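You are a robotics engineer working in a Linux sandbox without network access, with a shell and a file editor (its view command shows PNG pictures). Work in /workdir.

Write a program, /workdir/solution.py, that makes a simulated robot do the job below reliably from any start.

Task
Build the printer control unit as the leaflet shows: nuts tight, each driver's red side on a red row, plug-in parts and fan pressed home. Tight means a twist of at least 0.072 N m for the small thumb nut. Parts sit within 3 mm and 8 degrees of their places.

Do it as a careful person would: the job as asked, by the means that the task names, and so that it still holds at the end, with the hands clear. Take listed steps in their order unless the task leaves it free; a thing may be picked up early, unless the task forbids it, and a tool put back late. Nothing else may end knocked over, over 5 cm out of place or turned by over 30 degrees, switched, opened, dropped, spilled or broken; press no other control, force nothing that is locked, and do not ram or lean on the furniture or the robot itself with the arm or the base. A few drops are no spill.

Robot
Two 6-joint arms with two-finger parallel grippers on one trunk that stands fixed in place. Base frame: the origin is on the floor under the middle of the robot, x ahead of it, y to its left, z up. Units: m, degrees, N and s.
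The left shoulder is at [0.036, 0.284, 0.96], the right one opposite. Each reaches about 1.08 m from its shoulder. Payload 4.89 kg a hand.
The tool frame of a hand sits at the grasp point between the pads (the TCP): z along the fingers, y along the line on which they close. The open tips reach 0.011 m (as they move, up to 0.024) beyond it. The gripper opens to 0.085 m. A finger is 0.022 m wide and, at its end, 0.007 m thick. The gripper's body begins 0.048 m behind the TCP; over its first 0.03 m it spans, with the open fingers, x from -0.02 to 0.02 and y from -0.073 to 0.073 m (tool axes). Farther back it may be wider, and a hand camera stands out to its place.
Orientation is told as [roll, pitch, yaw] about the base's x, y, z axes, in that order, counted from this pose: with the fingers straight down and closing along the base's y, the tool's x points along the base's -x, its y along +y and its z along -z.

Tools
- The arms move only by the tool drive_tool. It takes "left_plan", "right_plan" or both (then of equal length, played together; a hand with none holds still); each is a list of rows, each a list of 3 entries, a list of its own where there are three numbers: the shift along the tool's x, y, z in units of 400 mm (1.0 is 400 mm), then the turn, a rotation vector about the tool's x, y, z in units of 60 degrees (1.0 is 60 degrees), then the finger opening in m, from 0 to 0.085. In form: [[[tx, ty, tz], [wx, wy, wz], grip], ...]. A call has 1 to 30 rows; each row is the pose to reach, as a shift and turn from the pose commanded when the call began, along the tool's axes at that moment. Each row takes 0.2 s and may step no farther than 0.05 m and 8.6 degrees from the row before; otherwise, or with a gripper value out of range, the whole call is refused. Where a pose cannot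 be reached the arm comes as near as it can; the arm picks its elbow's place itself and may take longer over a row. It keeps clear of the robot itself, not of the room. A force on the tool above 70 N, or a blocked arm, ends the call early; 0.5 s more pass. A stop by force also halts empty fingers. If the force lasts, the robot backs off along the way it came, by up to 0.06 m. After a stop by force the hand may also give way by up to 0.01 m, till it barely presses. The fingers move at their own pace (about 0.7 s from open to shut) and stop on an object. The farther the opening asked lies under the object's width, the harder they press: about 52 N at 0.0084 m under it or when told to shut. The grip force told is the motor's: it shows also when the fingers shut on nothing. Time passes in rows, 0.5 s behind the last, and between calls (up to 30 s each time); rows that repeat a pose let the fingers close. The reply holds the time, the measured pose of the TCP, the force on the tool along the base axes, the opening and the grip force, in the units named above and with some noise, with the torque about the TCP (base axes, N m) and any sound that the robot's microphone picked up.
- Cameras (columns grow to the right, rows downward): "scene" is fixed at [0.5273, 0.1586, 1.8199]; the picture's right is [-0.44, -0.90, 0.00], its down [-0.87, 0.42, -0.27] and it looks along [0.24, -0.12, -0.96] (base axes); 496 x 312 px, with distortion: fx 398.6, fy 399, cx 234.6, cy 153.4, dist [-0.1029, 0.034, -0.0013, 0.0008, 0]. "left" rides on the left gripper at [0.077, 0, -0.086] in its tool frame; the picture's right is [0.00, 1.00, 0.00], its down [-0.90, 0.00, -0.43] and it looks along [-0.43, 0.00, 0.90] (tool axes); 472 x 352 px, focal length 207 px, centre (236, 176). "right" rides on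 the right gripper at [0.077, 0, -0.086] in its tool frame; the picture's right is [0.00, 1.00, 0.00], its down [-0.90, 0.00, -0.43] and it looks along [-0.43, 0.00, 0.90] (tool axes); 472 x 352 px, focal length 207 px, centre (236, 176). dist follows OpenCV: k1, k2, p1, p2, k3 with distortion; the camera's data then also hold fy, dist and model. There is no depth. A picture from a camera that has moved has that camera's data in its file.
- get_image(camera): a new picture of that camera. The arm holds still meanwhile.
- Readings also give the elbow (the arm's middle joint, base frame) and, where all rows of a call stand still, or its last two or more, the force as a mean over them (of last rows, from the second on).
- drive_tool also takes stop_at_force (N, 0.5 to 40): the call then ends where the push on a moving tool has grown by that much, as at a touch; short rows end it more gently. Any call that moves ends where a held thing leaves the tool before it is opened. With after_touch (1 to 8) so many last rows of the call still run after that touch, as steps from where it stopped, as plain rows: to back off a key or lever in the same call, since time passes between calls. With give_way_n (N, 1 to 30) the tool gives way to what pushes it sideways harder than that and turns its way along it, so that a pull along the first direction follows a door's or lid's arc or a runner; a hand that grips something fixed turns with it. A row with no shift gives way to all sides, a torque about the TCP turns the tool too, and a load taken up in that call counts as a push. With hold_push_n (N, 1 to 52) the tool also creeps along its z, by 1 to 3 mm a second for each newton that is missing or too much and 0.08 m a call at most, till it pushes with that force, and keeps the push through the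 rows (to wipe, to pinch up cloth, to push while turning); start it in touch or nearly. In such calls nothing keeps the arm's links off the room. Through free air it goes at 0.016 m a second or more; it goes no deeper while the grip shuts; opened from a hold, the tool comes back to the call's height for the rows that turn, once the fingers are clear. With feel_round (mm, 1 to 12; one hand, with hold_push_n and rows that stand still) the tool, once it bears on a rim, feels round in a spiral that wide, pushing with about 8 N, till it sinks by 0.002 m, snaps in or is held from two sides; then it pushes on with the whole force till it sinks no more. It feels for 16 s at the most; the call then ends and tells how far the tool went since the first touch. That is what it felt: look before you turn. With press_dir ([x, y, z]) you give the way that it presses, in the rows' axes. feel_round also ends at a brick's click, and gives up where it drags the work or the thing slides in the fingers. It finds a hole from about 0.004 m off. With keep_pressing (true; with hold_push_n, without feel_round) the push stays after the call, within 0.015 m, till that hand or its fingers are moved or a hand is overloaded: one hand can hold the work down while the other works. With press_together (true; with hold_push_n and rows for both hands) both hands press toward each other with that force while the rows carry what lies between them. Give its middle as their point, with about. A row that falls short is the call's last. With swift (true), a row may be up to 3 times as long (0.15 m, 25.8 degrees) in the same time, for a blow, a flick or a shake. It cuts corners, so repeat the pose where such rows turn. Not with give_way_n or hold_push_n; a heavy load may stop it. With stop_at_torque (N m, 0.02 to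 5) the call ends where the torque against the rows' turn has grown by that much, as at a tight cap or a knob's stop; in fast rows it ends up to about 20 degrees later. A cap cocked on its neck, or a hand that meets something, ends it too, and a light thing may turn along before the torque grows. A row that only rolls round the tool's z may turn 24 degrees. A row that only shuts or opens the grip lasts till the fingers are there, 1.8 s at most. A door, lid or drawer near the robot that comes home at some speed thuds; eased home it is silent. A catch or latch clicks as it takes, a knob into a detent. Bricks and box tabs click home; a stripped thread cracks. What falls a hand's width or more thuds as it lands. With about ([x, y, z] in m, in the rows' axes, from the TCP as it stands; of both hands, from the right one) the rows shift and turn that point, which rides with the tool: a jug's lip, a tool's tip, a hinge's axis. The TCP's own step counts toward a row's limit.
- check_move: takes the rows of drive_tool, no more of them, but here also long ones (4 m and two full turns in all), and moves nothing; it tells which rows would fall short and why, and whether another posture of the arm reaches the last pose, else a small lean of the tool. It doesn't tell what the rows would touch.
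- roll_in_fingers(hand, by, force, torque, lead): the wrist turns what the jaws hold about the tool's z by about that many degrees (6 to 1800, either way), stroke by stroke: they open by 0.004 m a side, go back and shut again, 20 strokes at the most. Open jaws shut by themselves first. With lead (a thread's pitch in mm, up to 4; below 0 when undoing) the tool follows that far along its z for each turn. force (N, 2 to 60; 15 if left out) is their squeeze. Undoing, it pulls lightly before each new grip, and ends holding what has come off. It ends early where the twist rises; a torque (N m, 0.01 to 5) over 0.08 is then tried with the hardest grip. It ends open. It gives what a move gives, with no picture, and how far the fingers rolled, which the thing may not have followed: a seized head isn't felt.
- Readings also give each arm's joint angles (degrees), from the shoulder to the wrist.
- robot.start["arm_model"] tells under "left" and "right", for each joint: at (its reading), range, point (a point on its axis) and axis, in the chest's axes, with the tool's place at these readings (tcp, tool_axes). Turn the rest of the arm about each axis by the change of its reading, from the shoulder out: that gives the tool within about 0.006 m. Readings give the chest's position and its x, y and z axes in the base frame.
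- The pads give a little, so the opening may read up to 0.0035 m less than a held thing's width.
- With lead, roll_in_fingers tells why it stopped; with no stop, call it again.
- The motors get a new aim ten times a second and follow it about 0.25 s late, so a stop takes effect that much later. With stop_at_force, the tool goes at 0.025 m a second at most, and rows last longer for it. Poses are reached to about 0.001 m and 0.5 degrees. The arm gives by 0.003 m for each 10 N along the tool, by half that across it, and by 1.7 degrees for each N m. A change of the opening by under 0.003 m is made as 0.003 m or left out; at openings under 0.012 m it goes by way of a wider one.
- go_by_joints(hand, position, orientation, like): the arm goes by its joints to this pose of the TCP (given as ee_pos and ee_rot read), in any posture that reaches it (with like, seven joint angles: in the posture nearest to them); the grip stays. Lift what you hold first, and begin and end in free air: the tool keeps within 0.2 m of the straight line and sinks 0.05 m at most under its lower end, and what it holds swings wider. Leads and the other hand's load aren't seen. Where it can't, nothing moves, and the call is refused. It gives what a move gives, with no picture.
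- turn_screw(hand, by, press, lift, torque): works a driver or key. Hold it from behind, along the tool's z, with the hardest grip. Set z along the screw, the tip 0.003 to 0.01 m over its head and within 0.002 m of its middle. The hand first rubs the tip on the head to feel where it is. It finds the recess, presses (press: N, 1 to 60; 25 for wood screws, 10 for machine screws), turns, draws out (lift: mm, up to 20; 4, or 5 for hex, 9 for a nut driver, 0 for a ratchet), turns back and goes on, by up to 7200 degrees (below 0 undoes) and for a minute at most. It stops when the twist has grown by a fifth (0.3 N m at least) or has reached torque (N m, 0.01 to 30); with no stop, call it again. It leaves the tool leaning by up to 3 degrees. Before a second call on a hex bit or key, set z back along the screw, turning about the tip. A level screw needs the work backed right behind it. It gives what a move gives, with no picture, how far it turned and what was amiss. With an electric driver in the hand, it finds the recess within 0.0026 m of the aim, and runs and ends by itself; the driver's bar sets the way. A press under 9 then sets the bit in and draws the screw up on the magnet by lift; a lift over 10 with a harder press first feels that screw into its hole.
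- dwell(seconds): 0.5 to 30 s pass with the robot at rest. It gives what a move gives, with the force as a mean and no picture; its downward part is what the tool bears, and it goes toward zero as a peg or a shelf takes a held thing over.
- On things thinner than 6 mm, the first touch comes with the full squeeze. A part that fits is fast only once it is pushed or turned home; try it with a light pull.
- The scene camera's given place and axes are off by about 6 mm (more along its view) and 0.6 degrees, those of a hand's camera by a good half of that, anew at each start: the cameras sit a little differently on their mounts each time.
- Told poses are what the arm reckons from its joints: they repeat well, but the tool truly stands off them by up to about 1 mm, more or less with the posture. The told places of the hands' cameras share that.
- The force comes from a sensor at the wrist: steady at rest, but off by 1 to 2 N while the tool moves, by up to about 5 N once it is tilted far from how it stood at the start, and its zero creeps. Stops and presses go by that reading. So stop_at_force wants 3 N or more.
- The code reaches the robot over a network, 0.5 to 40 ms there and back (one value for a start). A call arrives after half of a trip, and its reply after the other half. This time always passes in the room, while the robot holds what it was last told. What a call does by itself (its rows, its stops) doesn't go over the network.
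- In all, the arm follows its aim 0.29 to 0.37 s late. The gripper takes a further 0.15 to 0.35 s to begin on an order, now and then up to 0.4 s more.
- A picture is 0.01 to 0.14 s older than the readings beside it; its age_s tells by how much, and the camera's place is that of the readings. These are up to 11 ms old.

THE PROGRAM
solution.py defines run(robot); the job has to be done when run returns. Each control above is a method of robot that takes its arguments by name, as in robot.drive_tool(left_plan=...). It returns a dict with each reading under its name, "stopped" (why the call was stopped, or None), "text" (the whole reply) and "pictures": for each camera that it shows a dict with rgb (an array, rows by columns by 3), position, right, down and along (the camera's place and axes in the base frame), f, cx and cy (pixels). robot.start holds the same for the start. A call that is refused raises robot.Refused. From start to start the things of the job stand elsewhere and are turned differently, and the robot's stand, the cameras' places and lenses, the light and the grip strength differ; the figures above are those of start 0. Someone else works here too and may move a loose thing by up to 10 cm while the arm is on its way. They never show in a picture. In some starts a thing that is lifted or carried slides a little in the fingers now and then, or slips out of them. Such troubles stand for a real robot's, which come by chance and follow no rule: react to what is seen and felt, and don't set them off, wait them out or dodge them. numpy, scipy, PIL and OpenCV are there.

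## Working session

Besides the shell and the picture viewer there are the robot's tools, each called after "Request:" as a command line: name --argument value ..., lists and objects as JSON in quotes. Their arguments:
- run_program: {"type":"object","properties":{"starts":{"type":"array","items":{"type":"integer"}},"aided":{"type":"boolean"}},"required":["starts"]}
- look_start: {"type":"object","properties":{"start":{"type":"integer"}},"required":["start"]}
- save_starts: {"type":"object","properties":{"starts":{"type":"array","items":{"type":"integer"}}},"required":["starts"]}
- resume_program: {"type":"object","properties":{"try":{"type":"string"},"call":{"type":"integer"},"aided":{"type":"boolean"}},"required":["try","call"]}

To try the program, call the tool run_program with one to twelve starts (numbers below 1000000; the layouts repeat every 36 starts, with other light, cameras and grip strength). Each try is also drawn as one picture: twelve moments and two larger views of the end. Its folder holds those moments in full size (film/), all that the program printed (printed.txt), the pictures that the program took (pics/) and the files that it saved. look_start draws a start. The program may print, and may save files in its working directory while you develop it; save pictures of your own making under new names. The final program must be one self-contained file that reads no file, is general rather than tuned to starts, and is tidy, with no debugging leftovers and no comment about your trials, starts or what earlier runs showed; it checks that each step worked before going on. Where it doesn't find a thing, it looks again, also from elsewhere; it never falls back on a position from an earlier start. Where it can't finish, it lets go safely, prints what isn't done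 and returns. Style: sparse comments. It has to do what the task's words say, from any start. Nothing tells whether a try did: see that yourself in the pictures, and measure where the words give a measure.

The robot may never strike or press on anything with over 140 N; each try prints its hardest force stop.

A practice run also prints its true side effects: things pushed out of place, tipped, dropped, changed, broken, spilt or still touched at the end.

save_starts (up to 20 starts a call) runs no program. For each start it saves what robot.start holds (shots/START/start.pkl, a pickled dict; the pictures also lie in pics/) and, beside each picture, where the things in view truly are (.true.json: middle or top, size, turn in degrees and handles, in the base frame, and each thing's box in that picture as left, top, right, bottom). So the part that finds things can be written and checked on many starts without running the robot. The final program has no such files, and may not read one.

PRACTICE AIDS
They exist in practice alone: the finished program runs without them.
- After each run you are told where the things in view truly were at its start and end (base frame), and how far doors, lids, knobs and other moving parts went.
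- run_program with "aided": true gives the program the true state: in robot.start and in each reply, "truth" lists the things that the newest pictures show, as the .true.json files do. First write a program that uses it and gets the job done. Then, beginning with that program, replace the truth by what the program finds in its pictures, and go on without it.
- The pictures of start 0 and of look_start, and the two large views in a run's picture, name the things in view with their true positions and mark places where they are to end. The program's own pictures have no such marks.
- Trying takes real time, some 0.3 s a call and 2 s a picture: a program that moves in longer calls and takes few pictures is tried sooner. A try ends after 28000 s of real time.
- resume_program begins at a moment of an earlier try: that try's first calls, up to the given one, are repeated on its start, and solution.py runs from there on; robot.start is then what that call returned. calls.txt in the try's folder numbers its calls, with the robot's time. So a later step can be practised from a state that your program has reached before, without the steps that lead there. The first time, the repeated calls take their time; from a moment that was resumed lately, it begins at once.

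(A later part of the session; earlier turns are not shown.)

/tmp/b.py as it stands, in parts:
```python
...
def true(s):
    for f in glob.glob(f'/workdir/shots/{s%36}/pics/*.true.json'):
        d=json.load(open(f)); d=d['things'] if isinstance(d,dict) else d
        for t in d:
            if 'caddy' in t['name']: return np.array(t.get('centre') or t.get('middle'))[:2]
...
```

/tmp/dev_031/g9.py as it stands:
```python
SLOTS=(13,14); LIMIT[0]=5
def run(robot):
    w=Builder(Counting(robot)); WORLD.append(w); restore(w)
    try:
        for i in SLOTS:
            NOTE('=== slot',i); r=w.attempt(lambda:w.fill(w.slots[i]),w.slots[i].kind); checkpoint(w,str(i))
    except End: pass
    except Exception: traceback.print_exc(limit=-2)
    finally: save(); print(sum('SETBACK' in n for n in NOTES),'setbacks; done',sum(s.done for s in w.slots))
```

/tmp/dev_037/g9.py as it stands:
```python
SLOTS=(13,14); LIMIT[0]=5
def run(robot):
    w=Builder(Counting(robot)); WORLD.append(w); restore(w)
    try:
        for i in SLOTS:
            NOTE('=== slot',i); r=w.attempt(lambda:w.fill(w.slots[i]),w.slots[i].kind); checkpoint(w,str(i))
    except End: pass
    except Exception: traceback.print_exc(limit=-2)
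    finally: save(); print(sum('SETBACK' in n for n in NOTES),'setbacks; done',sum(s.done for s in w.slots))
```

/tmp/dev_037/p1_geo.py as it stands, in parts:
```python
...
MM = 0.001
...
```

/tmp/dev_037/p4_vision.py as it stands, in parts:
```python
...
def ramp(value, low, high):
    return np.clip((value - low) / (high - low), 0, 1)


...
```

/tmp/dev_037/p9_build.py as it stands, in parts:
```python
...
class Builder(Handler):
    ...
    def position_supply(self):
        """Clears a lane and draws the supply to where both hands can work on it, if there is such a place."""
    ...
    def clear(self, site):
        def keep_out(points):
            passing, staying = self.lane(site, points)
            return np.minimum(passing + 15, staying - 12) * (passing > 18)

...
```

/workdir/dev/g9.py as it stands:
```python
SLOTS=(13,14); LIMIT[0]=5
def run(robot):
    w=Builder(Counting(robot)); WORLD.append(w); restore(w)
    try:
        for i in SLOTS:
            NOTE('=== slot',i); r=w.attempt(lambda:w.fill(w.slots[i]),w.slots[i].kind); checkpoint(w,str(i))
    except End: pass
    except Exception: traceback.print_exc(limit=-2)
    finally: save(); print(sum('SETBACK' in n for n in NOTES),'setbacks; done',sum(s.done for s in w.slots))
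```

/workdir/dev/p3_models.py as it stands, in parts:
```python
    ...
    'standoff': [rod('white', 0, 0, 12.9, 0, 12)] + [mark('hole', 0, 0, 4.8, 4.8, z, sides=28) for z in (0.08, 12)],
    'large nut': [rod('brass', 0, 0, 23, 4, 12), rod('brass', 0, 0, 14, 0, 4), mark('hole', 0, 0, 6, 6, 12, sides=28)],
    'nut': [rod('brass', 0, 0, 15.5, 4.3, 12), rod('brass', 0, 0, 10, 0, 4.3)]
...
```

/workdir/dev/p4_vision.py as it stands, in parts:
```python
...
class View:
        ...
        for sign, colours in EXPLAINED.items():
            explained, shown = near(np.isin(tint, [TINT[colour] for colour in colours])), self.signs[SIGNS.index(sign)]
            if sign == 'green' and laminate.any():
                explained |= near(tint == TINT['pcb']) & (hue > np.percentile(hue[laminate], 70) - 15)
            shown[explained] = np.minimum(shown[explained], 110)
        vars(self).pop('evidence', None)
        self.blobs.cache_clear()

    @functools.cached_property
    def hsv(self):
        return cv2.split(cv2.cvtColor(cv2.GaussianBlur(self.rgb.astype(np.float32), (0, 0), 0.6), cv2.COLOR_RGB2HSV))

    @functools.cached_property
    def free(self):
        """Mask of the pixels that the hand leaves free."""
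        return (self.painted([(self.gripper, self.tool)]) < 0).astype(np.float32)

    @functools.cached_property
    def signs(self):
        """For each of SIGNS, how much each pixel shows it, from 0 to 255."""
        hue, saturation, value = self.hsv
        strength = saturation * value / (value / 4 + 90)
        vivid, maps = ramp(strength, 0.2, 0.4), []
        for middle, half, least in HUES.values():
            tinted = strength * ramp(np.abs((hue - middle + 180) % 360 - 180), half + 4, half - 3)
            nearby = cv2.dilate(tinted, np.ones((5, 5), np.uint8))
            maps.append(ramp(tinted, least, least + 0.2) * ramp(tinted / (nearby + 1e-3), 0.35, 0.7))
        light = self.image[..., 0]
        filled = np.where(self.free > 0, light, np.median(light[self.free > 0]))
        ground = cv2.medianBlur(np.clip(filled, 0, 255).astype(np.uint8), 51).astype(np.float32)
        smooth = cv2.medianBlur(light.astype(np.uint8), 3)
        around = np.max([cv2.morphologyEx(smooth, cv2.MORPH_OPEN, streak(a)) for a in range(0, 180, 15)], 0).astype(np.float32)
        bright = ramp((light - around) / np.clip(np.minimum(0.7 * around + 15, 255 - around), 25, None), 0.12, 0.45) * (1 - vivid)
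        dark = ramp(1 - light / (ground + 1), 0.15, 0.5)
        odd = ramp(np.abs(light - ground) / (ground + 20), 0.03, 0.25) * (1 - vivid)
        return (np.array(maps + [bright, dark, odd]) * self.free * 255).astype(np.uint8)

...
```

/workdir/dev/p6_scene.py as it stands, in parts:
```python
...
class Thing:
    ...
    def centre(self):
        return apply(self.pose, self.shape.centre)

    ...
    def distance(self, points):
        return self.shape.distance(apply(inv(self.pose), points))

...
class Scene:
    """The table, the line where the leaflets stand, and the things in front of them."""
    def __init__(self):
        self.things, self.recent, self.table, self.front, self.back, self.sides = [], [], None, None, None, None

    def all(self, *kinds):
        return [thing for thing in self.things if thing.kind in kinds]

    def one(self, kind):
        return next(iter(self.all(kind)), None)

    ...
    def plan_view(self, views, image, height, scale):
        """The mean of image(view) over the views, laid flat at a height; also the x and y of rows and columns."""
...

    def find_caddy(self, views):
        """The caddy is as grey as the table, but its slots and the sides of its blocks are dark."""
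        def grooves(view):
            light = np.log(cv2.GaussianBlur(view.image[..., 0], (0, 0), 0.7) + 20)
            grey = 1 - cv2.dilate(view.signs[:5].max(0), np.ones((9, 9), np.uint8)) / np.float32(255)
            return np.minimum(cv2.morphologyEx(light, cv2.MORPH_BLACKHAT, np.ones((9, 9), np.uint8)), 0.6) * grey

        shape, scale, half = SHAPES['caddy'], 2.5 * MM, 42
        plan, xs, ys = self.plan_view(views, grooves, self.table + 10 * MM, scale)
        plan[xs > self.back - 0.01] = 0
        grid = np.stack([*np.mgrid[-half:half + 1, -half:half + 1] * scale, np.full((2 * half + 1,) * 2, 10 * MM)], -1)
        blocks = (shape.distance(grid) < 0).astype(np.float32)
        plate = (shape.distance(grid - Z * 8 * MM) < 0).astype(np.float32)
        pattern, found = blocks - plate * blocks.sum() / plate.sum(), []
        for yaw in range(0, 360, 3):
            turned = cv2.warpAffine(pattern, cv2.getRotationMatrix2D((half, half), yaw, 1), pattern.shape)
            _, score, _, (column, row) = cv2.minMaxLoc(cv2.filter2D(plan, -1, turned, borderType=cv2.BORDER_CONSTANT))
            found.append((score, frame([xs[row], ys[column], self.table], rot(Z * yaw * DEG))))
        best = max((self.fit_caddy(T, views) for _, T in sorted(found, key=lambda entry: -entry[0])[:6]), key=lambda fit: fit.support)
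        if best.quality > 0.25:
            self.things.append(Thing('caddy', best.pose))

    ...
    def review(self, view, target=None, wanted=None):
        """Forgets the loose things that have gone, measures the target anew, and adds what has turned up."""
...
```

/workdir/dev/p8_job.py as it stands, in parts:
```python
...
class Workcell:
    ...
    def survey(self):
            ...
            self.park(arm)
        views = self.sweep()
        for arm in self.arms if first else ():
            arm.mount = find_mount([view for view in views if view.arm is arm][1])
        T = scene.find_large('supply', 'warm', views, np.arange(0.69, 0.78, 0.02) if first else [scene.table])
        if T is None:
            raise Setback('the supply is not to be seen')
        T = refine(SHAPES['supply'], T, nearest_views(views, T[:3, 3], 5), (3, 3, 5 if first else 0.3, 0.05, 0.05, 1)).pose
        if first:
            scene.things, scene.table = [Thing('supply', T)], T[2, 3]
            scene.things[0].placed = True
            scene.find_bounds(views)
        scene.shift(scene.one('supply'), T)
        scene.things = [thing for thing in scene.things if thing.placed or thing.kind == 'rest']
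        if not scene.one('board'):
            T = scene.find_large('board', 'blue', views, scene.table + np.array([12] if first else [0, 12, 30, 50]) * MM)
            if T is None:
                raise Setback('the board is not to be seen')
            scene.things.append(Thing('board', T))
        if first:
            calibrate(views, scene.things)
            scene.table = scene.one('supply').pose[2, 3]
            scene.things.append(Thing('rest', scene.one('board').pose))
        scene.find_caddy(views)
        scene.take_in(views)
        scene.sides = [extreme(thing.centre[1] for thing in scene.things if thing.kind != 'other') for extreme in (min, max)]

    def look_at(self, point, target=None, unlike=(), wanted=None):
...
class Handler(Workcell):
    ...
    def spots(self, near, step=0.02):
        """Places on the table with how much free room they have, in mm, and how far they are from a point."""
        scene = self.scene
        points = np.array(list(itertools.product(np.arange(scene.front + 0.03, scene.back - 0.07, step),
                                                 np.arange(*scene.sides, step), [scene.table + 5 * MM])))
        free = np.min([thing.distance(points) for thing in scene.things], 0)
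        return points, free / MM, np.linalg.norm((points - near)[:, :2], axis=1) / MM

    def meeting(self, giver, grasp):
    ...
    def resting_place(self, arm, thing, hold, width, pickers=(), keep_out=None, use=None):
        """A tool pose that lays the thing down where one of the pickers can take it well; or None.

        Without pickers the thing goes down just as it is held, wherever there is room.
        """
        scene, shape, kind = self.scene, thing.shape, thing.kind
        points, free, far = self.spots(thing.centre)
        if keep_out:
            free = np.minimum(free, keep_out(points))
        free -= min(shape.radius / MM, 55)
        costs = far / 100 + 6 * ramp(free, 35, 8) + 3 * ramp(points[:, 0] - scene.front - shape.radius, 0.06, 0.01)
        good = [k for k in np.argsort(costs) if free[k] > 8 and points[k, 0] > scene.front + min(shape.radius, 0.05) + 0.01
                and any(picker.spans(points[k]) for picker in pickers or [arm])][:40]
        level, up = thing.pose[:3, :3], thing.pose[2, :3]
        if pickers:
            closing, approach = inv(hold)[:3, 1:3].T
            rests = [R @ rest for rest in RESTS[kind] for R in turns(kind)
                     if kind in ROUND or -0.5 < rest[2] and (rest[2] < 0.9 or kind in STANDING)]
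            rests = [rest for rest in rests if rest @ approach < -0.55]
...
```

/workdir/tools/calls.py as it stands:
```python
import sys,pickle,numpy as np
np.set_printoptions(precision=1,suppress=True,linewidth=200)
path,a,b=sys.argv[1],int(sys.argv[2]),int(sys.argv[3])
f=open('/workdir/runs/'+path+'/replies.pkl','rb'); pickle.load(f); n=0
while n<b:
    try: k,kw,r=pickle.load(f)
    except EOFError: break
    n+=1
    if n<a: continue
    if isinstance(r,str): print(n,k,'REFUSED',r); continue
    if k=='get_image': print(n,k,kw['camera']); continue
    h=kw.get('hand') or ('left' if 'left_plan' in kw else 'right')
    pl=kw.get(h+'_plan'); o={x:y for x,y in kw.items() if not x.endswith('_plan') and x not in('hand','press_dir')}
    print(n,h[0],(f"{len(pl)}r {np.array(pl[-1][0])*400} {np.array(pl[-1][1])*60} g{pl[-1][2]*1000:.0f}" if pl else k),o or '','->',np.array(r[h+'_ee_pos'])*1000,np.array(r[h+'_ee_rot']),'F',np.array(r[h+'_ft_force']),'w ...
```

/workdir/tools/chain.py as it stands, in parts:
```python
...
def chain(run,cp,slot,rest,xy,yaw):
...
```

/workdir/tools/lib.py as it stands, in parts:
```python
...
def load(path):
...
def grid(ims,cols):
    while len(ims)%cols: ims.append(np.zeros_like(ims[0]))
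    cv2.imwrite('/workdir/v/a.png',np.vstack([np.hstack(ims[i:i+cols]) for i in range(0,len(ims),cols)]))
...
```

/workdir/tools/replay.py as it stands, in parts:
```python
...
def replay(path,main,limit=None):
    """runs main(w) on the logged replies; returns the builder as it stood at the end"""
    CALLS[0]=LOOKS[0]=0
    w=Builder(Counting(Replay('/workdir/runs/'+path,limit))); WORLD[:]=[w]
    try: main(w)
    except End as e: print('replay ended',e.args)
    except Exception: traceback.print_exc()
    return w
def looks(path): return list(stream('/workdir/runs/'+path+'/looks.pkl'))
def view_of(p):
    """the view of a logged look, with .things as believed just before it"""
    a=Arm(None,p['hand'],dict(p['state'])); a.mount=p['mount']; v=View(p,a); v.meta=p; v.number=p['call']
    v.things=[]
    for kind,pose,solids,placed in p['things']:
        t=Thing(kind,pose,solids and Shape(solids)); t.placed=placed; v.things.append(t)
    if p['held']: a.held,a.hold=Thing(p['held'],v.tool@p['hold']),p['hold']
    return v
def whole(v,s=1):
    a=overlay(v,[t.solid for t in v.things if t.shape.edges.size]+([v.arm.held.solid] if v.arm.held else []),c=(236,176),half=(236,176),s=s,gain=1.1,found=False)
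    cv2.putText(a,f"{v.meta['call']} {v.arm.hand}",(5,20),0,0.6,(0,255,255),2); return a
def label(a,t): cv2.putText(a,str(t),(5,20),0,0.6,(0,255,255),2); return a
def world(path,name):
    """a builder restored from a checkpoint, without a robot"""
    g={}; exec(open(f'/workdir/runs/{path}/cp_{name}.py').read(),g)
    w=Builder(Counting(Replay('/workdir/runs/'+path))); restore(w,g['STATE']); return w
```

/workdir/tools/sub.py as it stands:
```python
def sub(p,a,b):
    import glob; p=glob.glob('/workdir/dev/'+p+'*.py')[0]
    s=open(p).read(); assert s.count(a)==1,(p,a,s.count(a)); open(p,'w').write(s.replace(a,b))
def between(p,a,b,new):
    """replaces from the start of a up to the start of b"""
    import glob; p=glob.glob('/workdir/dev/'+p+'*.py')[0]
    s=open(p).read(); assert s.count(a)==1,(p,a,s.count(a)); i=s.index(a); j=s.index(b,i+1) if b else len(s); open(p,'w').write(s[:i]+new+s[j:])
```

```bash
cd /workdir && python3 tools/calls.py 037_start47 699 707 | cut -c1-170;  python3 tools/calls.py 037_start47 813 829 | cut -c1-170; cat > /tmp/c.py <<'E'
exec(open('/workdir/tools/replay.py').read())
L=looks('037_start47'); ims=[]
for p,q in zip(L,L[1:]):
    if 698<p['call']<712 or 812<p['call']<828:
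        v=view_of(p); v.things=view_of(q).things; ims.append(whole(v))
grid(ims,3)
E
python3 /tmp/c.py
```

```text
699 r 17r [ 176.5 -366.7  -90.8] [-0.1  0.1  0.3] g0  -> [ 599.9 -440.6  929.3] [ 0.   0.2 -0.1] F [-0.1  1.2  0.4] w0.0 t 2008.4  
700 l 18r [-366.   -66.1  124.2] [  4.9 -11.1  44.4] g30  -> [966.5 373.5 804.3] [ -0.4 -11.8 -44.7] F [-0.9 -0.5  0.3] w30.8 t 2012.7  
701 get_image left
702 l 6r [-0.5 -1.2 31.9] [-2.3 -0.2 -6.6] g30  -> [970.8 367.9 773.4] [  0.4 -12.2 -37.8] F [-0.8  0.2  0.8] w30.8 t 2014.8  
703 l 1r [0. 0. 0.] [-0. -0. -0.] g30  -> [970.8 367.9 773.6] [  0.4 -12.2 -37.8] F [-0.8  0.2  0.6] w30.8 t 2015.7  
704 l 7r [ 0.2 -0.5 21.2] [-0.1  0.2  0.1] g30 {'stop_at_force': 4} -> [973.2 365.4 759.5] [  0.3 -12.2 -37.8] F [-0.9  0.   2.1] w30.8 t 2017.5 stopped in row 7 (left ha
705 l 1r [ 0.   0.  -1.5] [-0.  0. -0.] g30  -> [973.1 365.2 760.3] [  0.4 -12.2 -37.8] F [-0.9  0.1  0.4] w30.8 t 2018.4  
706 l 1r [0. 0. 0.] [-0. -0. -0.] g30  -> [973.2 365.3 760.4] [  0.4 -12.2 -37.8] F [-0.9  0.2  0.4] w30.8 t 2019.2  
707 l 3r [  0.7   0.2 -25.3] [-0.1  0.2  0.1] g30  -> [967.7 369.8 785.4] [  0.4 -12.2 -37.8] F [-0.9 -0.2 -0.5] w30.8 t 2020.5  
813 r 18r [392.5 178.7 -83.3] [ 0.   0.  90.7] g0  -> [ 598.3 -439.8  928.5] [ 0.1  0.4 -0.4] F [-0.4  1.3 -0.1] w0.0 t 2236.1  
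814 l 29r [-159.4  106.9   86.5] [  -0.6    0.3 -159.3] g85  -> [762.2 546.7 844.5] [ -0.1  -0.1 158.9] F [-0.9  0.1  0. ] w85.0 t 2243.3  
815 l 4r [ 4.2 -5.6 38.9] [-0.  -0.1 -6. ] g85  -> [767.9 549.9 805.7] [  0.   -0.2 164.8] F [-0.8  0.2  0.4] w85.0 t 2244.8  
816 get_image left
817 l 6r [-0.6 -0.7 18.4] [0.1 0.7 0.2] g20  -> [767.5 550.6 787.3] [ -0.3   0.2 164.8] F [-0.5  0.3  0.2] w19.9 t 2247.6  
818 l 1r [0. 0. 0.] [ 0. -0. -0.] g20  -> [767.5 550.6 787.4] [ -0.3   0.2 164.8] F [-0.5  0.1  0.2] w19.9 t 2248.4  
819 l 6r [-0.  -0.1 18.1] [-0.2  0.3  0.2] g20 {'stop_at_force': 4} -> [767.5 551.3 781.1] [  0.    0.6 164.8] F [-0.9 -0.3  1.1] w19.9 t 2249.7 stopped in row 4 (left ha
820 l 1r [ 0.   0.  -0.8] [-0.  0. -0.] g20  -> [767.3 551.3 782.1] [  0.    0.6 164.8] F [-0.6  0.3  0.4] w19.9 t 2250.6  
821 l 1r [0. 0. 0.] [-0.  0. -0.] g20  -> [767.2 551.3 781.8] [  0.    0.6 164.8] F [-0.3  0.4  0.4] w19.9 t 2251.4  
822 l 2r [  0.4   0.5 -17.5] [ 0.1 -0.1  0.2] g20  -> [767.2 551.3 799.2] [  0.    0.6 164.8] F [-0.1  0.2 -0.9] w19.9 t 2252.5  
823 l 4r [  0.   0. -30.] [-0.  0. -0.] g20  -> [767.2 551.1 829.3] [  0.    0.6 164.8] F [-0.5 -0.2 -0.6] w19.9 t 2253.9  
824 l 8r [-0.4 88.6 25.2] [ 0.1 -0.1  0.2] g85  -> [743.1 465.5 804.2] [ -0.4   0.3 164.5] F [0.  0.1 0.1] w85.0 t 2256.2  
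825 get_image left
826 l 6r [ 1.3 -0.6 16.6] [-0.2  0.2 -0.3] g20  -> [744.1 466.  787.9] [  0.    0.6 164.5] F [-0.2 -0.1  0.5] w19.9 t 2259.1  
827 l 1r [0. 0. 0.] [ 0.  0. -0.] g20  -> [744.2 466.  788. ] [  0.    0.6 164.5] F [-0.2 -0.2  0.7] w19.9 t 2259.9  
828 l 6r [ 0.4 -0.  18.4] [ 0.2 -0.1 -0.3] g20 {'stop_at_force': 4} -> [745.3 465.9 769.5] [  0.    0.6 165. ] F [-0.3  0.2  0.5] w19.9 t 2261.8  
829 l 5r [0 0 0] [0 0 0] g0  -> [745.3 465.9 769.5] [  0.    0.6 165. ] F [-0.4  0.2  0.5] w5.9 t 2263.8  
```

View /workdir/v/a.png

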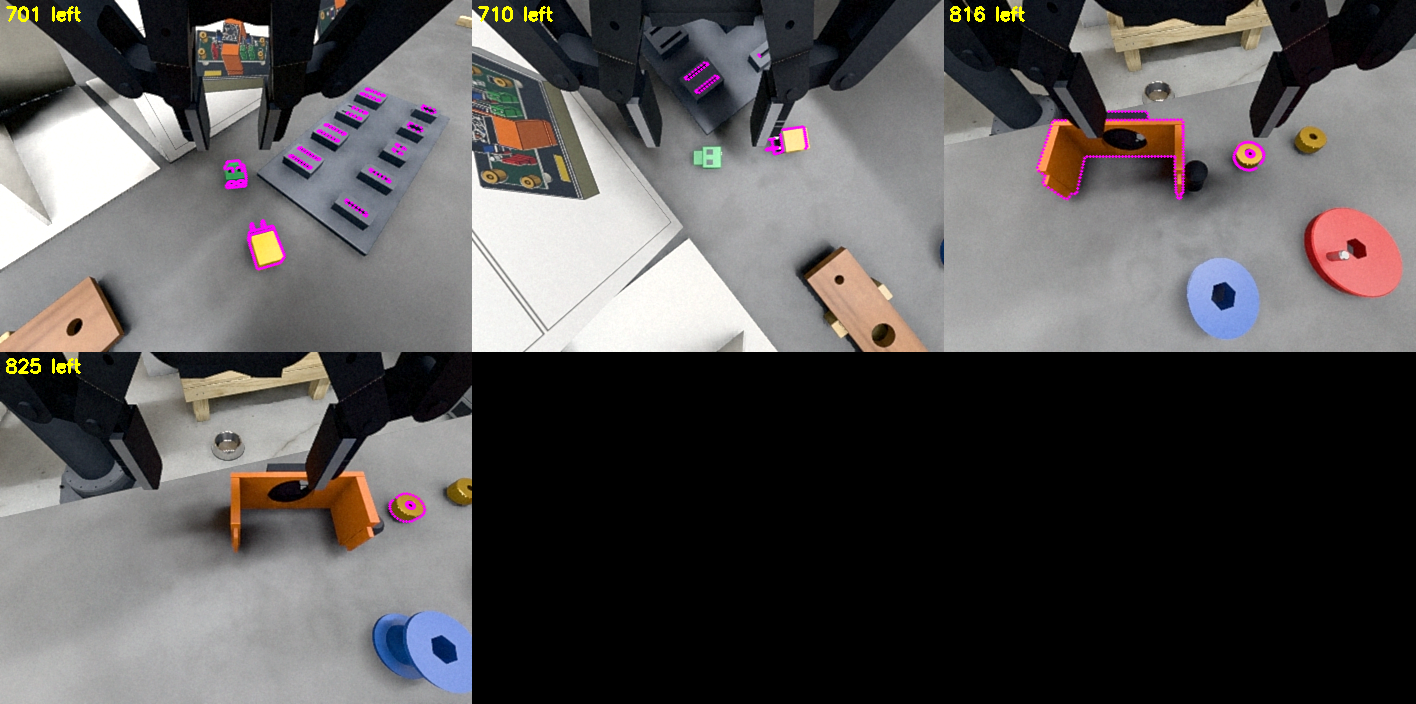

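```bash
cd /workdir && cat > /tmp/c.py <<'E'
exec(open('/workdir/tools/replay.py').read())
import json
L=looks('037_start47'); last=None
for p in L:
    c=[T for k,T,_,_ in p['things'] if k=='fan']; d=c and c[0][:2,3].round(2).tolist()
    if d!=last: print(p['call'],d); last=d
print(world('037_start47','placed').scene.sides)
JOB=('supply','mainboard','standoff','small thumb','driver','fuse','relay','plug','fan')
for s in range(36):
    T={}
    for f in glob.glob(f'/workdir/shots/{s}/**/*.true.json',recursive=True):
        d=json.load(open(f)); d=d['things'] if isinstance(d,dict) else d
        for t in d: c=t.get('centre') or t.get('middle'); T[t['name'],tuple(np.round(c,2))]=t
    ys=[c[1] for n,c in T if any(j in n for j in JOB)]; oth=sorted((round(min(abs(c[1]-max(ys)),abs(c[1]-min(ys))),2),n[:12],c[0],c[1]) for n,c in T if not any(j in n for j in JOB) and 'caddy' not in n)
    print(s,min(ys),max(ys),[(float(a),b,float(x),float(y)) for a,b,x,y in oth[:3]])
E
python3 /tmp/c.py | cut -c1-170
```

```text
2 []
28 [0.75, -0.06]
111 [0.77, 0.5]
833 []
[-0.2514159811811881, 0.611821997652552]
0 -0.39 0.37 []
1 -0.35 0.39 []
2 -0.28 0.39 []
3 -0.31 0.44 []
4 -0.34 0.29 []
5 -0.31 0.44 []
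6 -0.34 0.39 []
7 -0.33 0.52 []
8 -0.4 0.36 []
9 -0.26 0.48 []
10 -0.28 0.52 []
11 -0.25 0.42 []
12 -0.19 0.48 []
13 -0.25 0.5 []
14 -0.3 0.39 []
15 -0.37 0.36 []
16 -0.46 0.22 []
17 -0.43 0.41 []
18 -0.43 0.36 []
19 -0.3 0.46 []
20 -0.44 0.24 []
21 -0.34 0.36 []
22 -0.32 0.37 []
23 -0.55 0.2 []
24 -0.32 0.38 []
25 -0.41 0.3 []
26 -0.44 0.39 []
27 -0.25 0.43 []
28 -0.4 0.36 []
29 -0.42 0.33 []
30 -0.29 0.35 []
31 -0.27 0.43 []
32 -0.34 0.42 []
33 -0.28 0.43 []
34 -0.49 0.31 []
35 -0.38 0.35 []
```

```bash
cd /workdir && cat > /tmp/e.py <<'E'
exec(open('/workdir/tools/sub.py').read())
sub('p8',"""        scene.sides = [extreme(thing.centre[1] for thing in scene.things if thing.kind != 'other') for extreme in (min, max)]
""","""        if first:
            ours = [thing.centre[1] for thing in scene.things if thing.kind not in ('other', 'large nut')]
            scene.sides = min(ours), max(ours)
""")
E
python3 /tmp/e.py; ls runs | tr '\n' ' ' | cut -c1-1500; cat > /tmp/b.py <<'E'
exec(open('/workdir/tools/chain.py').read())
runs=sorted(r.split('/')[-2] for r in glob.glob('/workdir/runs/*/cp_placed.py')); seen={}
for r in runs: seen[int(r.split('start')[1])%36]=r
for lay,run in sorted(seen.items())[int(sys.argv[1])::2]:
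  try:
    w=world(run,'placed'); w.__class__=Sim; w.log=[]; sc=w.scene; L=looks(run); sc.things=view_of(L[12]).things; old=sc.sides
    ours=[t.centre[1] for t in sc.things if t.kind not in ('other','large nut')]; sc.sides=min(ours),max(ours)
    w.draw_supply=lambda site:None; t0=time.time()
    try: w.position_supply(); r='ok'
    except Setback as e: r='FAIL '+str(e)
    print(run,np.round(old,2),np.round(sc.sides,2),r,'%.0fs'%(time.time()-t0),len(w.log)//2,'fan',sc.one('fan').centre[:2].round(2),'foreign',sorted(round(float(t.centre[1]),2) for t in sc.all('other','large nut'))[:3],flush=True)
  except Exception as e: print(run,repr(e))
E
(timeout 550 python3 /tmp/b.py 0 >/tmp/o0 2>&1 & timeout 550 python3 /tmp/b.py 1 > /tmp/o1 2>&1; wait); cat /tmp/o0 /tmp/o1 | grep -v "^\["
```

```text
003_start14 004_start0 005_start0 006_start0 007_start0 008_start0 008_start1 008_start10 008_start11 008_start2 008_start3 008_start4 008_start5 008_start6 008_start7 008_start8 008_start9 009_start0 009_start2 009_start4 009_start5 010_start0 011_start0 011_start1 012_start0 012_start2 012_start3 012_start7 013_start0 013_start2 013_start3 013_start7 014_start0 015_start11 015_start2 015_start3 015_start7 016_start11 016_start2 016_start3 016_start7 017_start11 017_start2 017_start3 017_start7 018_start12 018_start13 018_start14 018_start15 018_start16 018_start17 018_start18 018_start19 018_start20 018_start21 018_start22 018_start23 019_start24 019_start25 019_start26 019_start27 019_start28 019_start29 019_start30 019_start31 019_start32 019_start33 019_start34 019_start35 020_start1 020_start12 020_start18 020_start23 021_start1 021_start12 021_start18 021_start9 022_start18 022_start23 022_start30 022_start4 023_start18 023_start23 023_start30 023_start4 024_start18 025_start18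 026_start37 026_start43 026_start48 026_start54 027_start38 027_start39 027_start41 027_start79 028_start38 029_start38 030_start40 030_start42 030_start44 030_start45 031_start46 031_start47 031_start49 031_start50 031_start51 031_start52 032_start46 033_start44 033_start50 034_start50 035_start50 036_start44 036_start50 037_start46 037_start47 037_start49 037_start51 
013_start0 ValueError('dictionary update sequence element #0 has length 24; 2 is required')
027_start38 [-0.27  0.61] [-0.27  0.39] ok 5s 2 fan [ 0.9  -0.19] foreign [-0.44, 0.55, 0.58]
030_start40 [-0.49  0.57] [-0.49  0.29] ok 6s 4 fan [ 0.72 -0.49] foreign [0.46, 0.48, 0.51]
030_start42 [-0.34  0.62] [-0.34  0.39] ok 1s 1 fan [ 0.86 -0.24] foreign [0.5, 0.53, 0.56]
036_start44 [-0.4   0.57] [-0.4   0.36] ok 5s 2 fan [0.7  0.28] foreign [0.46, 0.49, 0.51]
037_start46 [-0.28  0.52] [-0.28  0.52] ok 2s 1 fan [ 0.82 -0.28] foreign [0.6, 0.66]
026_start48 [-0.29  0.51] [-0.29  0.51] ok 4s 2 fan [ 0.83 -0.23] foreign [0.62, 0.66]
036_start50 [-0.3   0.61] [-0.3   0.39] ok 6s 3 fan [ 0.71 -0.07] foreign [-0.45, 0.55, 0.58]
031_start52 [-0.46  0.6 ] [-0.46  0.22] ok 7s 4 fan [ 0.71 -0.44] foreign [0.34, 0.38, 0.41]
023_start23 [-0.55  0.6 ] [-0.55  0.2 ] ok 4s 1 fan [ 0.77 -0.43] foreign [0.34, 0.37, 0.41]
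026_start37 [-0.35  0.61] [-0.35  0.4 ] ok 4s 1 fan [ 0.72 -0.15] foreign [0.55, 0.58, 0.61]
027_start39 [-0.31  0.61] [-0.31  0.44] FAIL no way 6s 1 fan [0.74 0.05] foreign [0.55, 0.58, 0.61]
027_start41 [-0.31  0.44] [-0.31  0.44] ok 6s 7 fan [ 0.88 -0.21] foreign [0.6, 0.63]
027_start79 [-0.33  0.52] [-0.33  0.52] ok 4s 1 fan [ 0.74 -0.25] foreign [0.61, 0.63]
030_start45 [-0.26  0.48] [-0.26  0.48] ok 4s 2 fan [ 0.74 -0.26] foreign [0.6, 0.63]
037_start47 [-0.25  0.61] [-0.25  0.42] FAIL no way 6s 4 fan [ 0.73 -0.06] foreign [-0.44, 0.55, 0.58]
037_start49 [-0.25  0.5 ] [-0.25  0.5 ] ok 6s 3 fan [0.77 0.49] foreign [0.61, 0.63]
037_start51 [-0.37  0.57] [-0.37  0.36] ok 5s 2 fan [ 0.69 -0.21] foreign [0.46, 0.48, 0.51]
026_start54 [-0.43  0.62] [-0.43  0.36] ok 1s 0 fan [ 0.75 -0.26] foreign [0.51, 0.53, 0.56]
023_start30 [-0.29  0.62] [-0.29  0.35] ok 5s 2 fan [ 0.75 -0.28] foreign [0.5, 0.53, 0.56]
```

```bash
cd /workdir && cat > /tmp/b.py <<'E'
exec(open('/workdir/tools/replay.py').read())
ims=[]
for run in ['037_start47','027_start39','037_start46','037_start51','031_start52','030_start40','036_start44','030_start42']:
    L=looks(run); sc=world(run,'placed').scene; S=[view_of(p) for p in L[:12]]
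    for s in S: s.arm.mount=next(p['mount'] for p in L[12:] if p['hand']==s.arm.hand)
    sc.things=[t for t in view_of(L[12]).things]; allt=sc.things; sc.things=[t for t in allt if t.kind!='other']
    def dark(v):
        light=v.image[...,0]; filled=np.where(v.free>0,light,np.median(light[v.free>0]))
        return ramp(1-light/(cv2.medianBlur(np.clip(filled,0,255).astype(np.uint8),51)+1.),0.5,0.7).astype(np.float32)
    plan,xs,ys=sc.plan_view(S,dark,sc.table+0.012,0.002)
    keep=(xs>sc.front-0.02)&(xs<sc.back+0.02); a=cv2.cvtColor((plan*255).astype(np.uint8),cv2.COLOR_GRAY2BGR); a[plan>0.5]=(0,0,255)
    for t in allt: cv2.circle(a,(int((t.centre[1]+0.6)/0.002),int((t.centre[0]-0.55)/0.002)),3,(0,255,0) if t.kind not in('other','large nut') else (255,255,0),-1)
    for x in (sc.front,sc.back): a[int((x-0.55)/0.002)]=(255,0,0)
    ims.append(label(np.ascontiguousarray(a[20:260]),run))
grid(ims,2)
E
python3 /tmp/b.py
```

```text
(no output)
```

View /workdir/v/a.png

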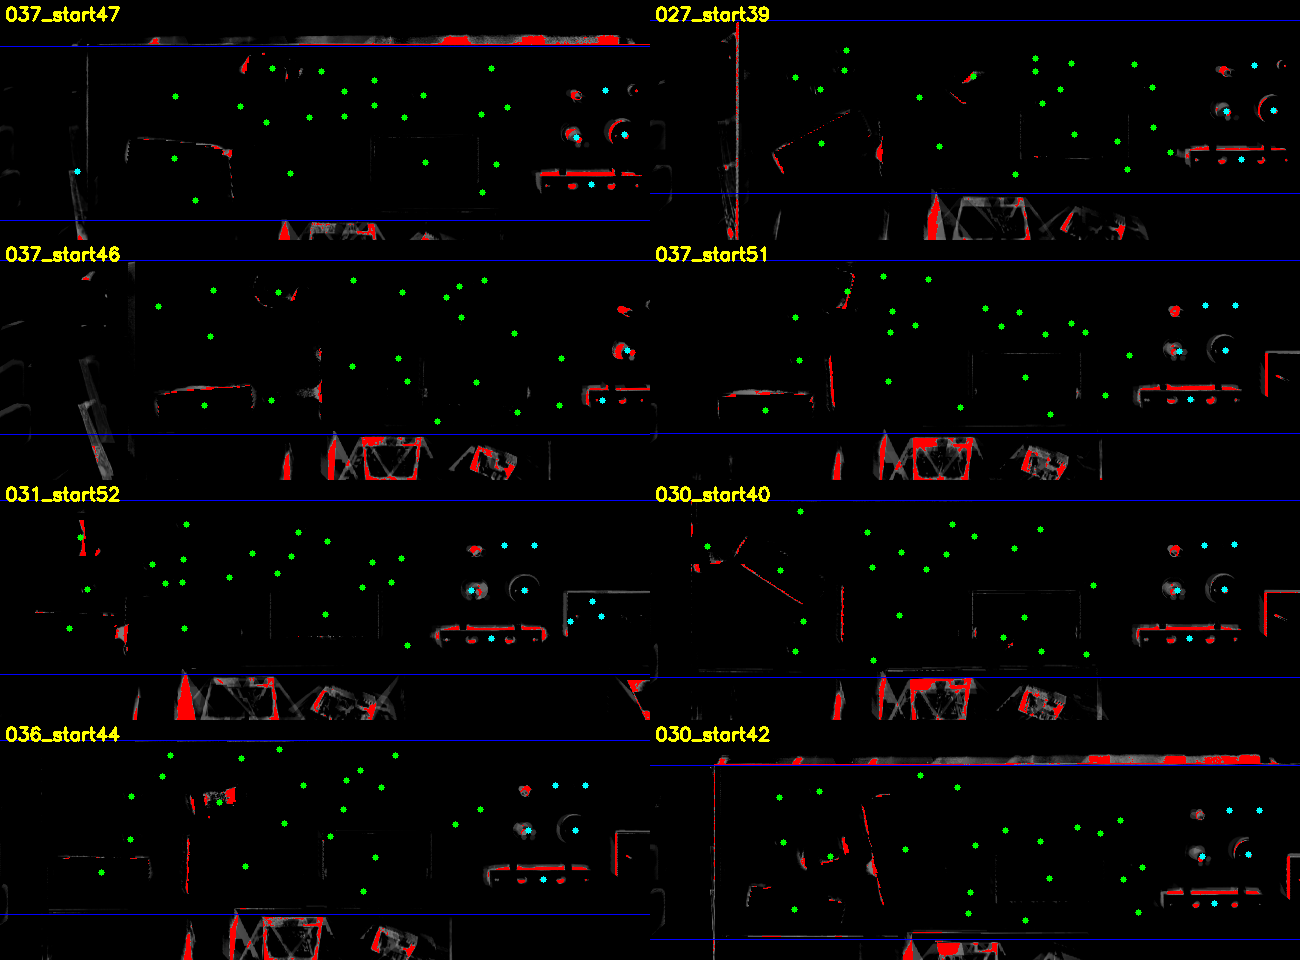

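```bash
cd /workdir && cat > /tmp/e.py <<'E'
exec(open('/workdir/tools/sub.py').read())
sub('p8',"""            ours = [thing.centre[1] for thing in scene.things if thing.kind not in ('other', 'large nut')]
            scene.sides = min(ours), max(ours)
""","""            scene.find_blots(views)
            scene.sides = [extreme(thing.centre[1] for thing in scene.things if thing.kind != 'other') for extreme in (min, max)]
""")
sub('p6',"""        self.things, self.recent, self.table, self.front, self.back, self.sides = [], [], None, None, None, None
""","""        self.things, self.recent, self.blots = [], [], []
        self.table = self.front = self.back = self.sides = None
""")
sub('p6',"""    def find_caddy(self, views):
""",'''    def find_blots(self, views):
        """Very dark patches away from all known things may be black things, so nothing is put down there."""
        def dark(view):
            return ramp(view.image[..., 0] / (view.ground + 1), 0.5, 0.3)

        plan, xs, ys = self.plan_view(views, dark, self.table + 12 * MM, 3 * MM)
        plan[(xs < self.front + 0.02) | (xs > self.back - 0.02)] = 0
        for row, column in np.argwhere(cv2.blur(plan, (3, 3)) > 0.4):
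            point = np.array([xs[row], ys[column], self.table + 5 * MM])
            if all(np.linalg.norm(point - blot) > 8 * MM for blot in self.blots) and all(
                    thing.distance(point) > 25 * MM for thing in self.things):
                self.blots.append(point)

    def find_caddy(self, views):
''')
sub('p4',"""        filled = np.where(self.free > 0, light, np.median(light[self.free > 0]))
        ground = cv2.medianBlur(np.clip(filled, 0, 255).astype(np.uint8), 51).astype(np.float32)
""","")
sub('p4',"        light = self.image[..., 0]\n        smooth","        light, ground = self.image[..., 0], self.ground\n        smooth")
sub('p4',"""    @functools.cached_property
    def signs(self):""",'''    @functools.cached_property
    def ground(self):
        """The brightness of the background round each pixel."""
        light = self.image[..., 0]
        filled = np.where(self.free > 0, light, np.median(light[self.free > 0]))
        return cv2.medianBlur(np.clip(filled, 0, 255).astype(np.uint8), 51).astype(np.float32)

    @functools.cached_property
    def signs(self):''')
sub('p8',"""        free = np.min([thing.distance(points) for thing in scene.things], 0)
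""","""        free = np.min([thing.distance(points) for thing in scene.things]
                      + [np.linalg.norm(points - blot, axis=1) - 10 * MM for blot in scene.blots], 0)
""")
sub('p8',"""        if keep_out:
            free = np.minimum(free, keep_out(points))
        free -= min(shape.radius / MM, 55)
""","""        free -= min(shape.radius / MM, 40)
        if keep_out:
            free = np.minimum(free, keep_out(points) - min(shape.radius / MM, 55))
""")
E
python3 /tmp/e.py; cat > /tmp/b.py <<'E'
exec(open('/workdir/tools/chain.py').read())
runs=sorted(r.split('/')[-2] for r in glob.glob('/workdir/runs/*/cp_placed.py')); seen={}
for r in runs: seen[int(r.split('start')[1])%36]=r
for lay,run in sorted(seen.items())[1:][int(sys.argv[1])::2]:
  try:
    w=world(run,'placed'); w.__class__=Sim; w.log=[]; sc=w.scene; L=looks(run); sc.things=view_of(L[12]).things; S=[view_of(p) for p in L[:12]]
    for s in S: s.arm.mount=next(p['mount'] for p in L[12:] if p['hand']==s.arm.hand)
    sc.find_blots(S); B=np.array(sc.blots).reshape(-1,3)
    w.draw_supply=lambda site:None; t0=time.time()
    try: w.position_supply(); r='ok'
    except Setback as e: r='FAIL '+str(e)
    f=sc.one('fan')
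    print(run,r,'%.0fs'%(time.time()-t0),len(w.log)//2,'fan',f.centre[:2].round(2),'blot room %.0f'%(f.distance(B).min(initial=1)/MM),len(B),sorted({(round(float(x)/2,2)*2,round(float(y)/2,2)*2) for x,y,_ in B if y>sc.sides[0]-0.03})[:5],flush=True)
  except Exception as e: print(run,repr(e))
E
(timeout 550 python3 /tmp/b.py 0 >/tmp/o0 2>&1 & timeout 550 python3 /tmp/b.py 1 > /tmp/o1 2>&1; wait); cat /tmp/o0 /tmp/o1 | grep -v "^\["
```

```text
026_start37 ok 4s 1 fan [ 0.72 -0.15] blot room 660 5 [(0.72, 0.54), (0.72, 0.56), (0.74, 0.54), (0.74, 0.56)]
027_start39 ok 5s 2 fan [0.76 0.31] blot room 180 7 [(0.72, 0.54), (0.74, 0.54), (0.74, 0.56)]
027_start41 ok 6s 7 fan [ 0.88 -0.21] blot room 213 27 [(0.82, 0.58), (0.82, 0.6), (0.84, 0.6), (0.88, 0.66), (0.88, 0.68)]
027_start79 ok 4s 1 fan [ 0.74 -0.25] blot room 132 11 [(0.72, 0.58), (0.72, 0.6), (0.74, 0.6), (0.78, 0.68), (0.8, 0.66)]
030_start45 ok 4s 2 fan [ 0.76 -0.26] blot room 150 17 [(0.72, 0.58), (0.72, 0.6), (0.74, 0.6), (0.78, 0.68), (0.8, 0.66)]
037_start47 ok 6s 5 fan [0.87 0.45] blot room 94 4 [(0.78, 0.54), (0.78, 0.56)]
037_start49 ok 6s 3 fan [ 0.85 -0.23] blot room 105 35 [(0.78, 0.58), (0.78, 0.6), (0.82, 0.68), (0.84, 0.66), (0.84, 0.68)]
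037_start51 ok 5s 2 fan [ 0.69 -0.21] blot room 616 17 [(0.72, 0.44), (0.72, 0.46), (0.74, 0.44), (0.74, 0.46), (0.82, 0.64)]
026_start54 ok 1s 0 fan [ 0.75 -0.26] blot room 698 18 [(0.72, 0.5), (0.74, 0.5), (0.82, 0.68), (0.84, 0.68), (0.86, 0.68)]
023_start30 ok 5s 2 fan [ 0.75 -0.28] blot room 716 21 [(0.72, 0.5), (0.74, 0.48), (0.74, 0.5), (0.82, 0.68), (0.84, 0.68)]
027_start38 ok 5s 2 fan [ 0.9  -0.19] blot room 290 4 [(0.72, 0.54), (0.74, 0.54)]
030_start40 ok 6s 4 fan [ 0.72 -0.49] blot room 890 16 [(0.72, 0.44), (0.72, 0.46), (0.74, 0.44), (0.74, 0.46), (0.82, 0.62)]
030_start42 ok 1s 1 fan [ 0.86 -0.24] blot room 682 13 [(0.78, 0.48), (0.78, 0.5), (0.86, 0.68), (0.88, 0.68), (0.9, 0.68)]
036_start44 ok 5s 2 fan [0.74 0.24] blot room 151 14 [(0.72, 0.44), (0.72, 0.46), (0.74, -0.14), (0.74, 0.46), (0.82, 0.64)]
037_start46 ok 2s 1 fan [ 0.82 -0.26] blot room 149 13 [(0.72, 0.64), (0.72, 0.66), (0.74, 0.64), (0.74, 0.66), (0.88, 0.66)]
026_start48 ok 4s 2 fan [ 0.83 -0.23] blot room 770 13 [(0.78, 0.64), (0.78, 0.66), (0.94, 0.58), (0.94, 0.66), (0.94, 0.68)]
036_start50 ok 6s 3 fan [ 0.71 -0.07] blot room 558 4 [(0.72, 0.54), (0.74, 0.54)]
031_start52 ok 7s 4 fan [ 0.71 -0.44] blot room 749 4 [(0.72, 0.34), (0.72, 0.36), (0.74, 0.34)]
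023_start23 ok 4s 1 fan [ 0.77 -0.43] blot room 712 4 [(0.72, 0.34), (0.72, 0.36), (0.74, 0.34)]
```

```bash
cd /workdir && sed -i 's/np.linalg.norm(points - blot, axis=1) - 10 \* MM/np.linalg.norm(points - blot, axis=1) - 25 * MM/' dev/p8_job.py; cat > /tmp/a.py <<'E'
exec(open('/workdir/tools/chain.py').read())
rng=np.random.default_rng(int(sys.argv[2]))
run,slot=sys.argv[1],14; sc=world(run,'13').scene
for rest in (1,2):
    n=0
    while n<7:
        xy=rng.uniform((sc.front+0.03,-0.35),(sc.back-0.03,0.4)); yaw=rng.uniform(0,360)
        r=chain(run,'13',slot,rest,xy,yaw)
        if r: n+=1; print(rest,xy.round(2),round(yaw),r[0],'%.0fs'%r[1],' '.join(r[2]),flush=True)
E
(timeout 550 python3 /tmp/a.py 037_start49 0 >/tmp/o0 2>&1 & timeout 550 python3 /tmp/a.py 037_start51 1 > /tmp/o1 2>&1; wait); cat /tmp/o0 /tmp/o1 | grep -v "^\["; cat dev/debug.py
```

```text
1 [ 0.89 -0.15] 15 ok 0s r:pass0b18
1 [0.71 0.26] 329 ok 0s l:pass0b18
1 [ 0.96 -0.32] 263 ok 0s r:move0b18 down(tilt90,drop0) r:pass0b18
1 [0.76 0.3 ] 195 ok 0s l:pass0b18
1 [0.75 0.15] 233 ok 0s r:pass0b18
1 [ 0.89 -0.06] 359 ok 0s r:pass0b18
1 [0.99 0.16] 234 ok 0s l:move24b18 down(tilt90,drop0) l:pass0b18
2 [ 0.91 -0.06] 49 ok 1s r:move36b13 down(tilt90,drop6) r:pass0b18
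2 [0.92 0.04] 112 ok 1s l:move36b13 down(tilt90,drop6) r:pass0b18
2 [0.85 0.32] 336 ok 1s l:move36b13 down(tilt90,drop6) l:pass0b18
2 [ 0.88 -0.1 ] 141 ok 30s r:move36b11 down(tilt90,drop5) r:pass0b18
2 [0.73 0.27] 283 ok 3s r:move36b13 down(tilt180,drop0) r:move36b13 down(tilt90,drop6) l:pass0b18
2 [0.78 0.31] 21 ok 1s l:move36b13 down(tilt90,drop6) l:pass0b18
2 [ 0.81 -0.24] 162 ok 1s r:move36b13 down(tilt90,drop6) r:pass0b18
1 [0.81 0.36] 52 ok 0s l:pass0b18
1 [ 0.93 -0.12] 152 ok 0s r:move12b13 down(tilt90,drop0) r:pass0b18
1 [0.67 0.22] 194 ok 0s r:pass0b18
1 [0.75 0.24] 109 ok 0s l:pass0b18
1 [ 0.79 -0.25] 145 ok 0s r:pass0b18
1 [ 0.72 -0.15] 270 ok 0s l:move0b15 down(tilt90,drop0) l:pass0b18
1 [0.74 0.01] 353 ok 0s l:pass0b18
2 [0.94 0.19] 195 ok 28s slide slide l:move36b9 down(tilt90,drop0) l:pass0b18
2 [ 0.74 -0.23] 349 FAIL no way 45s 
2 [ 0.81 -0.26] 224 ok 1s r:move36b13 down(tilt90,drop6) r:pass0b18
2 [0.67 0.05] 165 ok 2s r:move36b13 down(tilt90,drop6) l:pass0b18
2 [0.68 0.13] 307 ok 2s l:move36b13 down(tilt90,drop6) l:pass0b18
2 [0.7  0.26] 246 ok 2s l:move36b13 down(tilt90,drop6) l:pass0b18
2 [ 0.89 -0.21] 289 ok 1s r:move36b13 down(tilt90,drop6) r:pass0b18
# ==== development only
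import pickle, time, traceback, base64, resource
np.set_printoptions(precision=4,suppress=True,linewidth=200,legacy='1.25')
LIMIT=[99]; NOTES=[]; TALK=[0]; SHOTS=[]; CALLS=[0]; ROBOT=[None]; LOOKS=[0]
def live(): return not isinstance(ROBOT[0].r,Replay)
def NOTE(*a):
    NOTES.append(f'[{CALLS[0]}] '+' '.join(map(str,a)))
    if live(): open('notes.txt','a').write(NOTES[-1]+'\n')
    elif TALK[0]: print(NOTES[-1])
    if a[0]=='SETBACK' and sum('SETBACK' in n for n in NOTES)>=LIMIT[0]: raise End()
def _look(self):
    r=self.robot.get_image(camera=self.hand); p=dict(r['pictures'][self.hand]); v=View(p,self)
    p.update(hand=self.hand,state={k:x for k,x in self.readings.items() if k not in('pictures','text','truth','arm_model')},truth=r.get('truth'),call=CALLS[0],
             mount=self.mount,held=self.held.kind if self.held else None,hold=self.hold,
             things=[(t.kind,t.pose,t.shape.solids if t.kind=='other' else None,t.placed) for t in WORLD[0].scene.things] if WORLD else [])
    v.meta=p; v.number=LOOKS[0]; LOOKS[0]+=1
    if live(): pickle.dump(p,open('looks.pkl','ab'))
    return v
Arm.look=_look; WORLD=[]
def save(): NOTE('memory MB',resource.getrusage(resource.RUSAGE_SELF).ru_maxrss//1000,'cpu',round(time.process_time()))
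class Counting:
    def __init__(s,r):
        s.r=r; s.start=r.start; s.Refused=r.Refused; ROBOT[0]=s
        if live(): pickle.dump(r.start,open('replies.pkl','wb'))
    def __getattr__(s,k):
        f=getattr(s.r,k)
        def g(**kw):
            CALLS[0]+=1
            try: r=f(**kw)
            except s.Refused as e: r=str(e)
            if live(): pickle.dump((k,kw,r),open('replies.pkl','ab'))
            if isinstance(r,str): raise s.Refused(r)
            extra=[l for l in r['text'].split('\n') if l and not l.startswith(('left_','right_','time_s','chest','left joints allow','right joints allow','stopped','stops so far','hardest press','strokes','fingers rolled'))] if k!='get_image' else []
            why=(r.get('stopped') or '').replace('; the commanded pose is now the measured one','')
            if extra or (why and not('stop_at_force' in kw and 'as much as was asked' in why)): NOTE('   |',k,why,extra or '')
            return r
        return g
def stream(path):
    with open(path,'rb') as f:
        while True:
            try: yield pickle.load(f)
            except (EOFError,pickle.UnpicklingError): return
class End(BaseException): pass
class Replay:
    class Refused(Exception): pass
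    def __init__(s,path,limit=None): s.it=stream(path+'/replies.pkl'); s.start=next(s.it); s.n=0; s.limit=limit or 1e9
    def __getattr__(s,k):
        def g(**kw):
            e=next(s.it,None)
            if s.n>=s.limit or e is None or e[0]!=k: raise End(s.n,k)
            s.n+=1
            if isinstance(e[2],str): raise s.Refused(e[2])
            return e[2]
        return g
def checkpoint(w,name):
    sc=w.scene
    d=dict(scene={k:v for k,v in vars(sc).items() if k not in('things','recent')},mounts=[a.mount for a in w.arms],
           things=[(t.kind,t.pose,t.shape.solids if t.kind=='other' else None,t.placed,t.quality) for t in sc.things],
           slots=[(s.done,sc.things.index(s.thing) if s.thing in sc.things else None) for s in w.slots])
    if live(): open(f'cp_{name}.py','w').write(f'STATE={base64.b64encode(pickle.dumps(d))!r}\n')
    NOTE('== checkpoint',name,'call',CALLS[0],'t',w.arms[0].readings['time_s'])
def restore(w,state=None):
    d=pickle.loads(base64.b64decode(state or STATE)); sc=w.scene; vars(sc).update(d['scene'])
    for a,m in zip(w.arms,d['mounts']): a.mount=m
    for kind,pose,solids,placed,q in d['things']:
        t=Thing(kind,pose,solids and Shape(solids)); t.placed,t.quality=placed,q; sc.things.append(t)
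    for s,(done,k) in zip(w.slots,d['slots']): s.done,s.thing=done,None if k is None else sc.things[k]
```

```bash
cd /workdir && cat > /tmp/b.py <<'E'
exec(open('/workdir/tools/replay.py').read())
L=[p for p in looks('037_start49') if 566<p['call']<725]+[p for p in looks('037_start51') if 390<p['call']<400]
sc=world('037_start49','13').scene; _id=Scene.identify; hits=[]; t0=time.time()
def idf(s,sign,view,blob,views,tries=3,sought=None):
    t=_id(s,sign,view,blob,views,tries,sought)
    if t and sought: hits.append((view.number,sought,t.centre.round(3).tolist(),round(t.merit),round(float(t.quality),2),round(float(t.share),2)))
    return t
Scene.identify=idf
for kind in (('nut','standoff','fan'),('driver','plug','relay','red fuse'))[int(sys.argv[1])]:
    sc.recent=[]
    for p in L[:62]:
        v=view_of(p); sc.things=list(v.things); sc.review(v,None,kind)
    print(kind,'%.0fs'%(time.time()-t0),hits,flush=True); hits.clear()
E
(timeout 570 python3 /tmp/b.py 0 >/tmp/o0 2>&1 & timeout 570 python3 /tmp/b.py 1 > /tmp/o1 2>&1; wait); cat /tmp/o0 /tmp/o1 | cut -c1-900
```

```text
nut 10s []
standoff 26s [(394, 'standoff', [0.941, 0.086, 0.736], 70, 0.48, 0.7), (396, 'standoff', [0.989, 0.026, 0.735], 60, 0.38, 0.76)]
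fan 35s []
driver 11s []
plug 23s []
relay 33s []
red fuse 39s []
```

```bash
cd /workdir && cp runs/037_start49/cp_13.py dev/cp.py && sed -i '1s/.*/SLOTS=(14,); LIMIT[0]=4/' dev/g9.py && tools/build.sh debug cp g9; sed -n 565,570p runs/037_start49/calls.txt | cut -c1-150
```

```text
2554 solution.py
565 1771.6 s drive_tool
566 1772.5 s drive_tool
567 1776.2 s drive_tool
568 1776.3 s get_image
569 1783.0 s drive_tool
570 1783.0 s get_image
```

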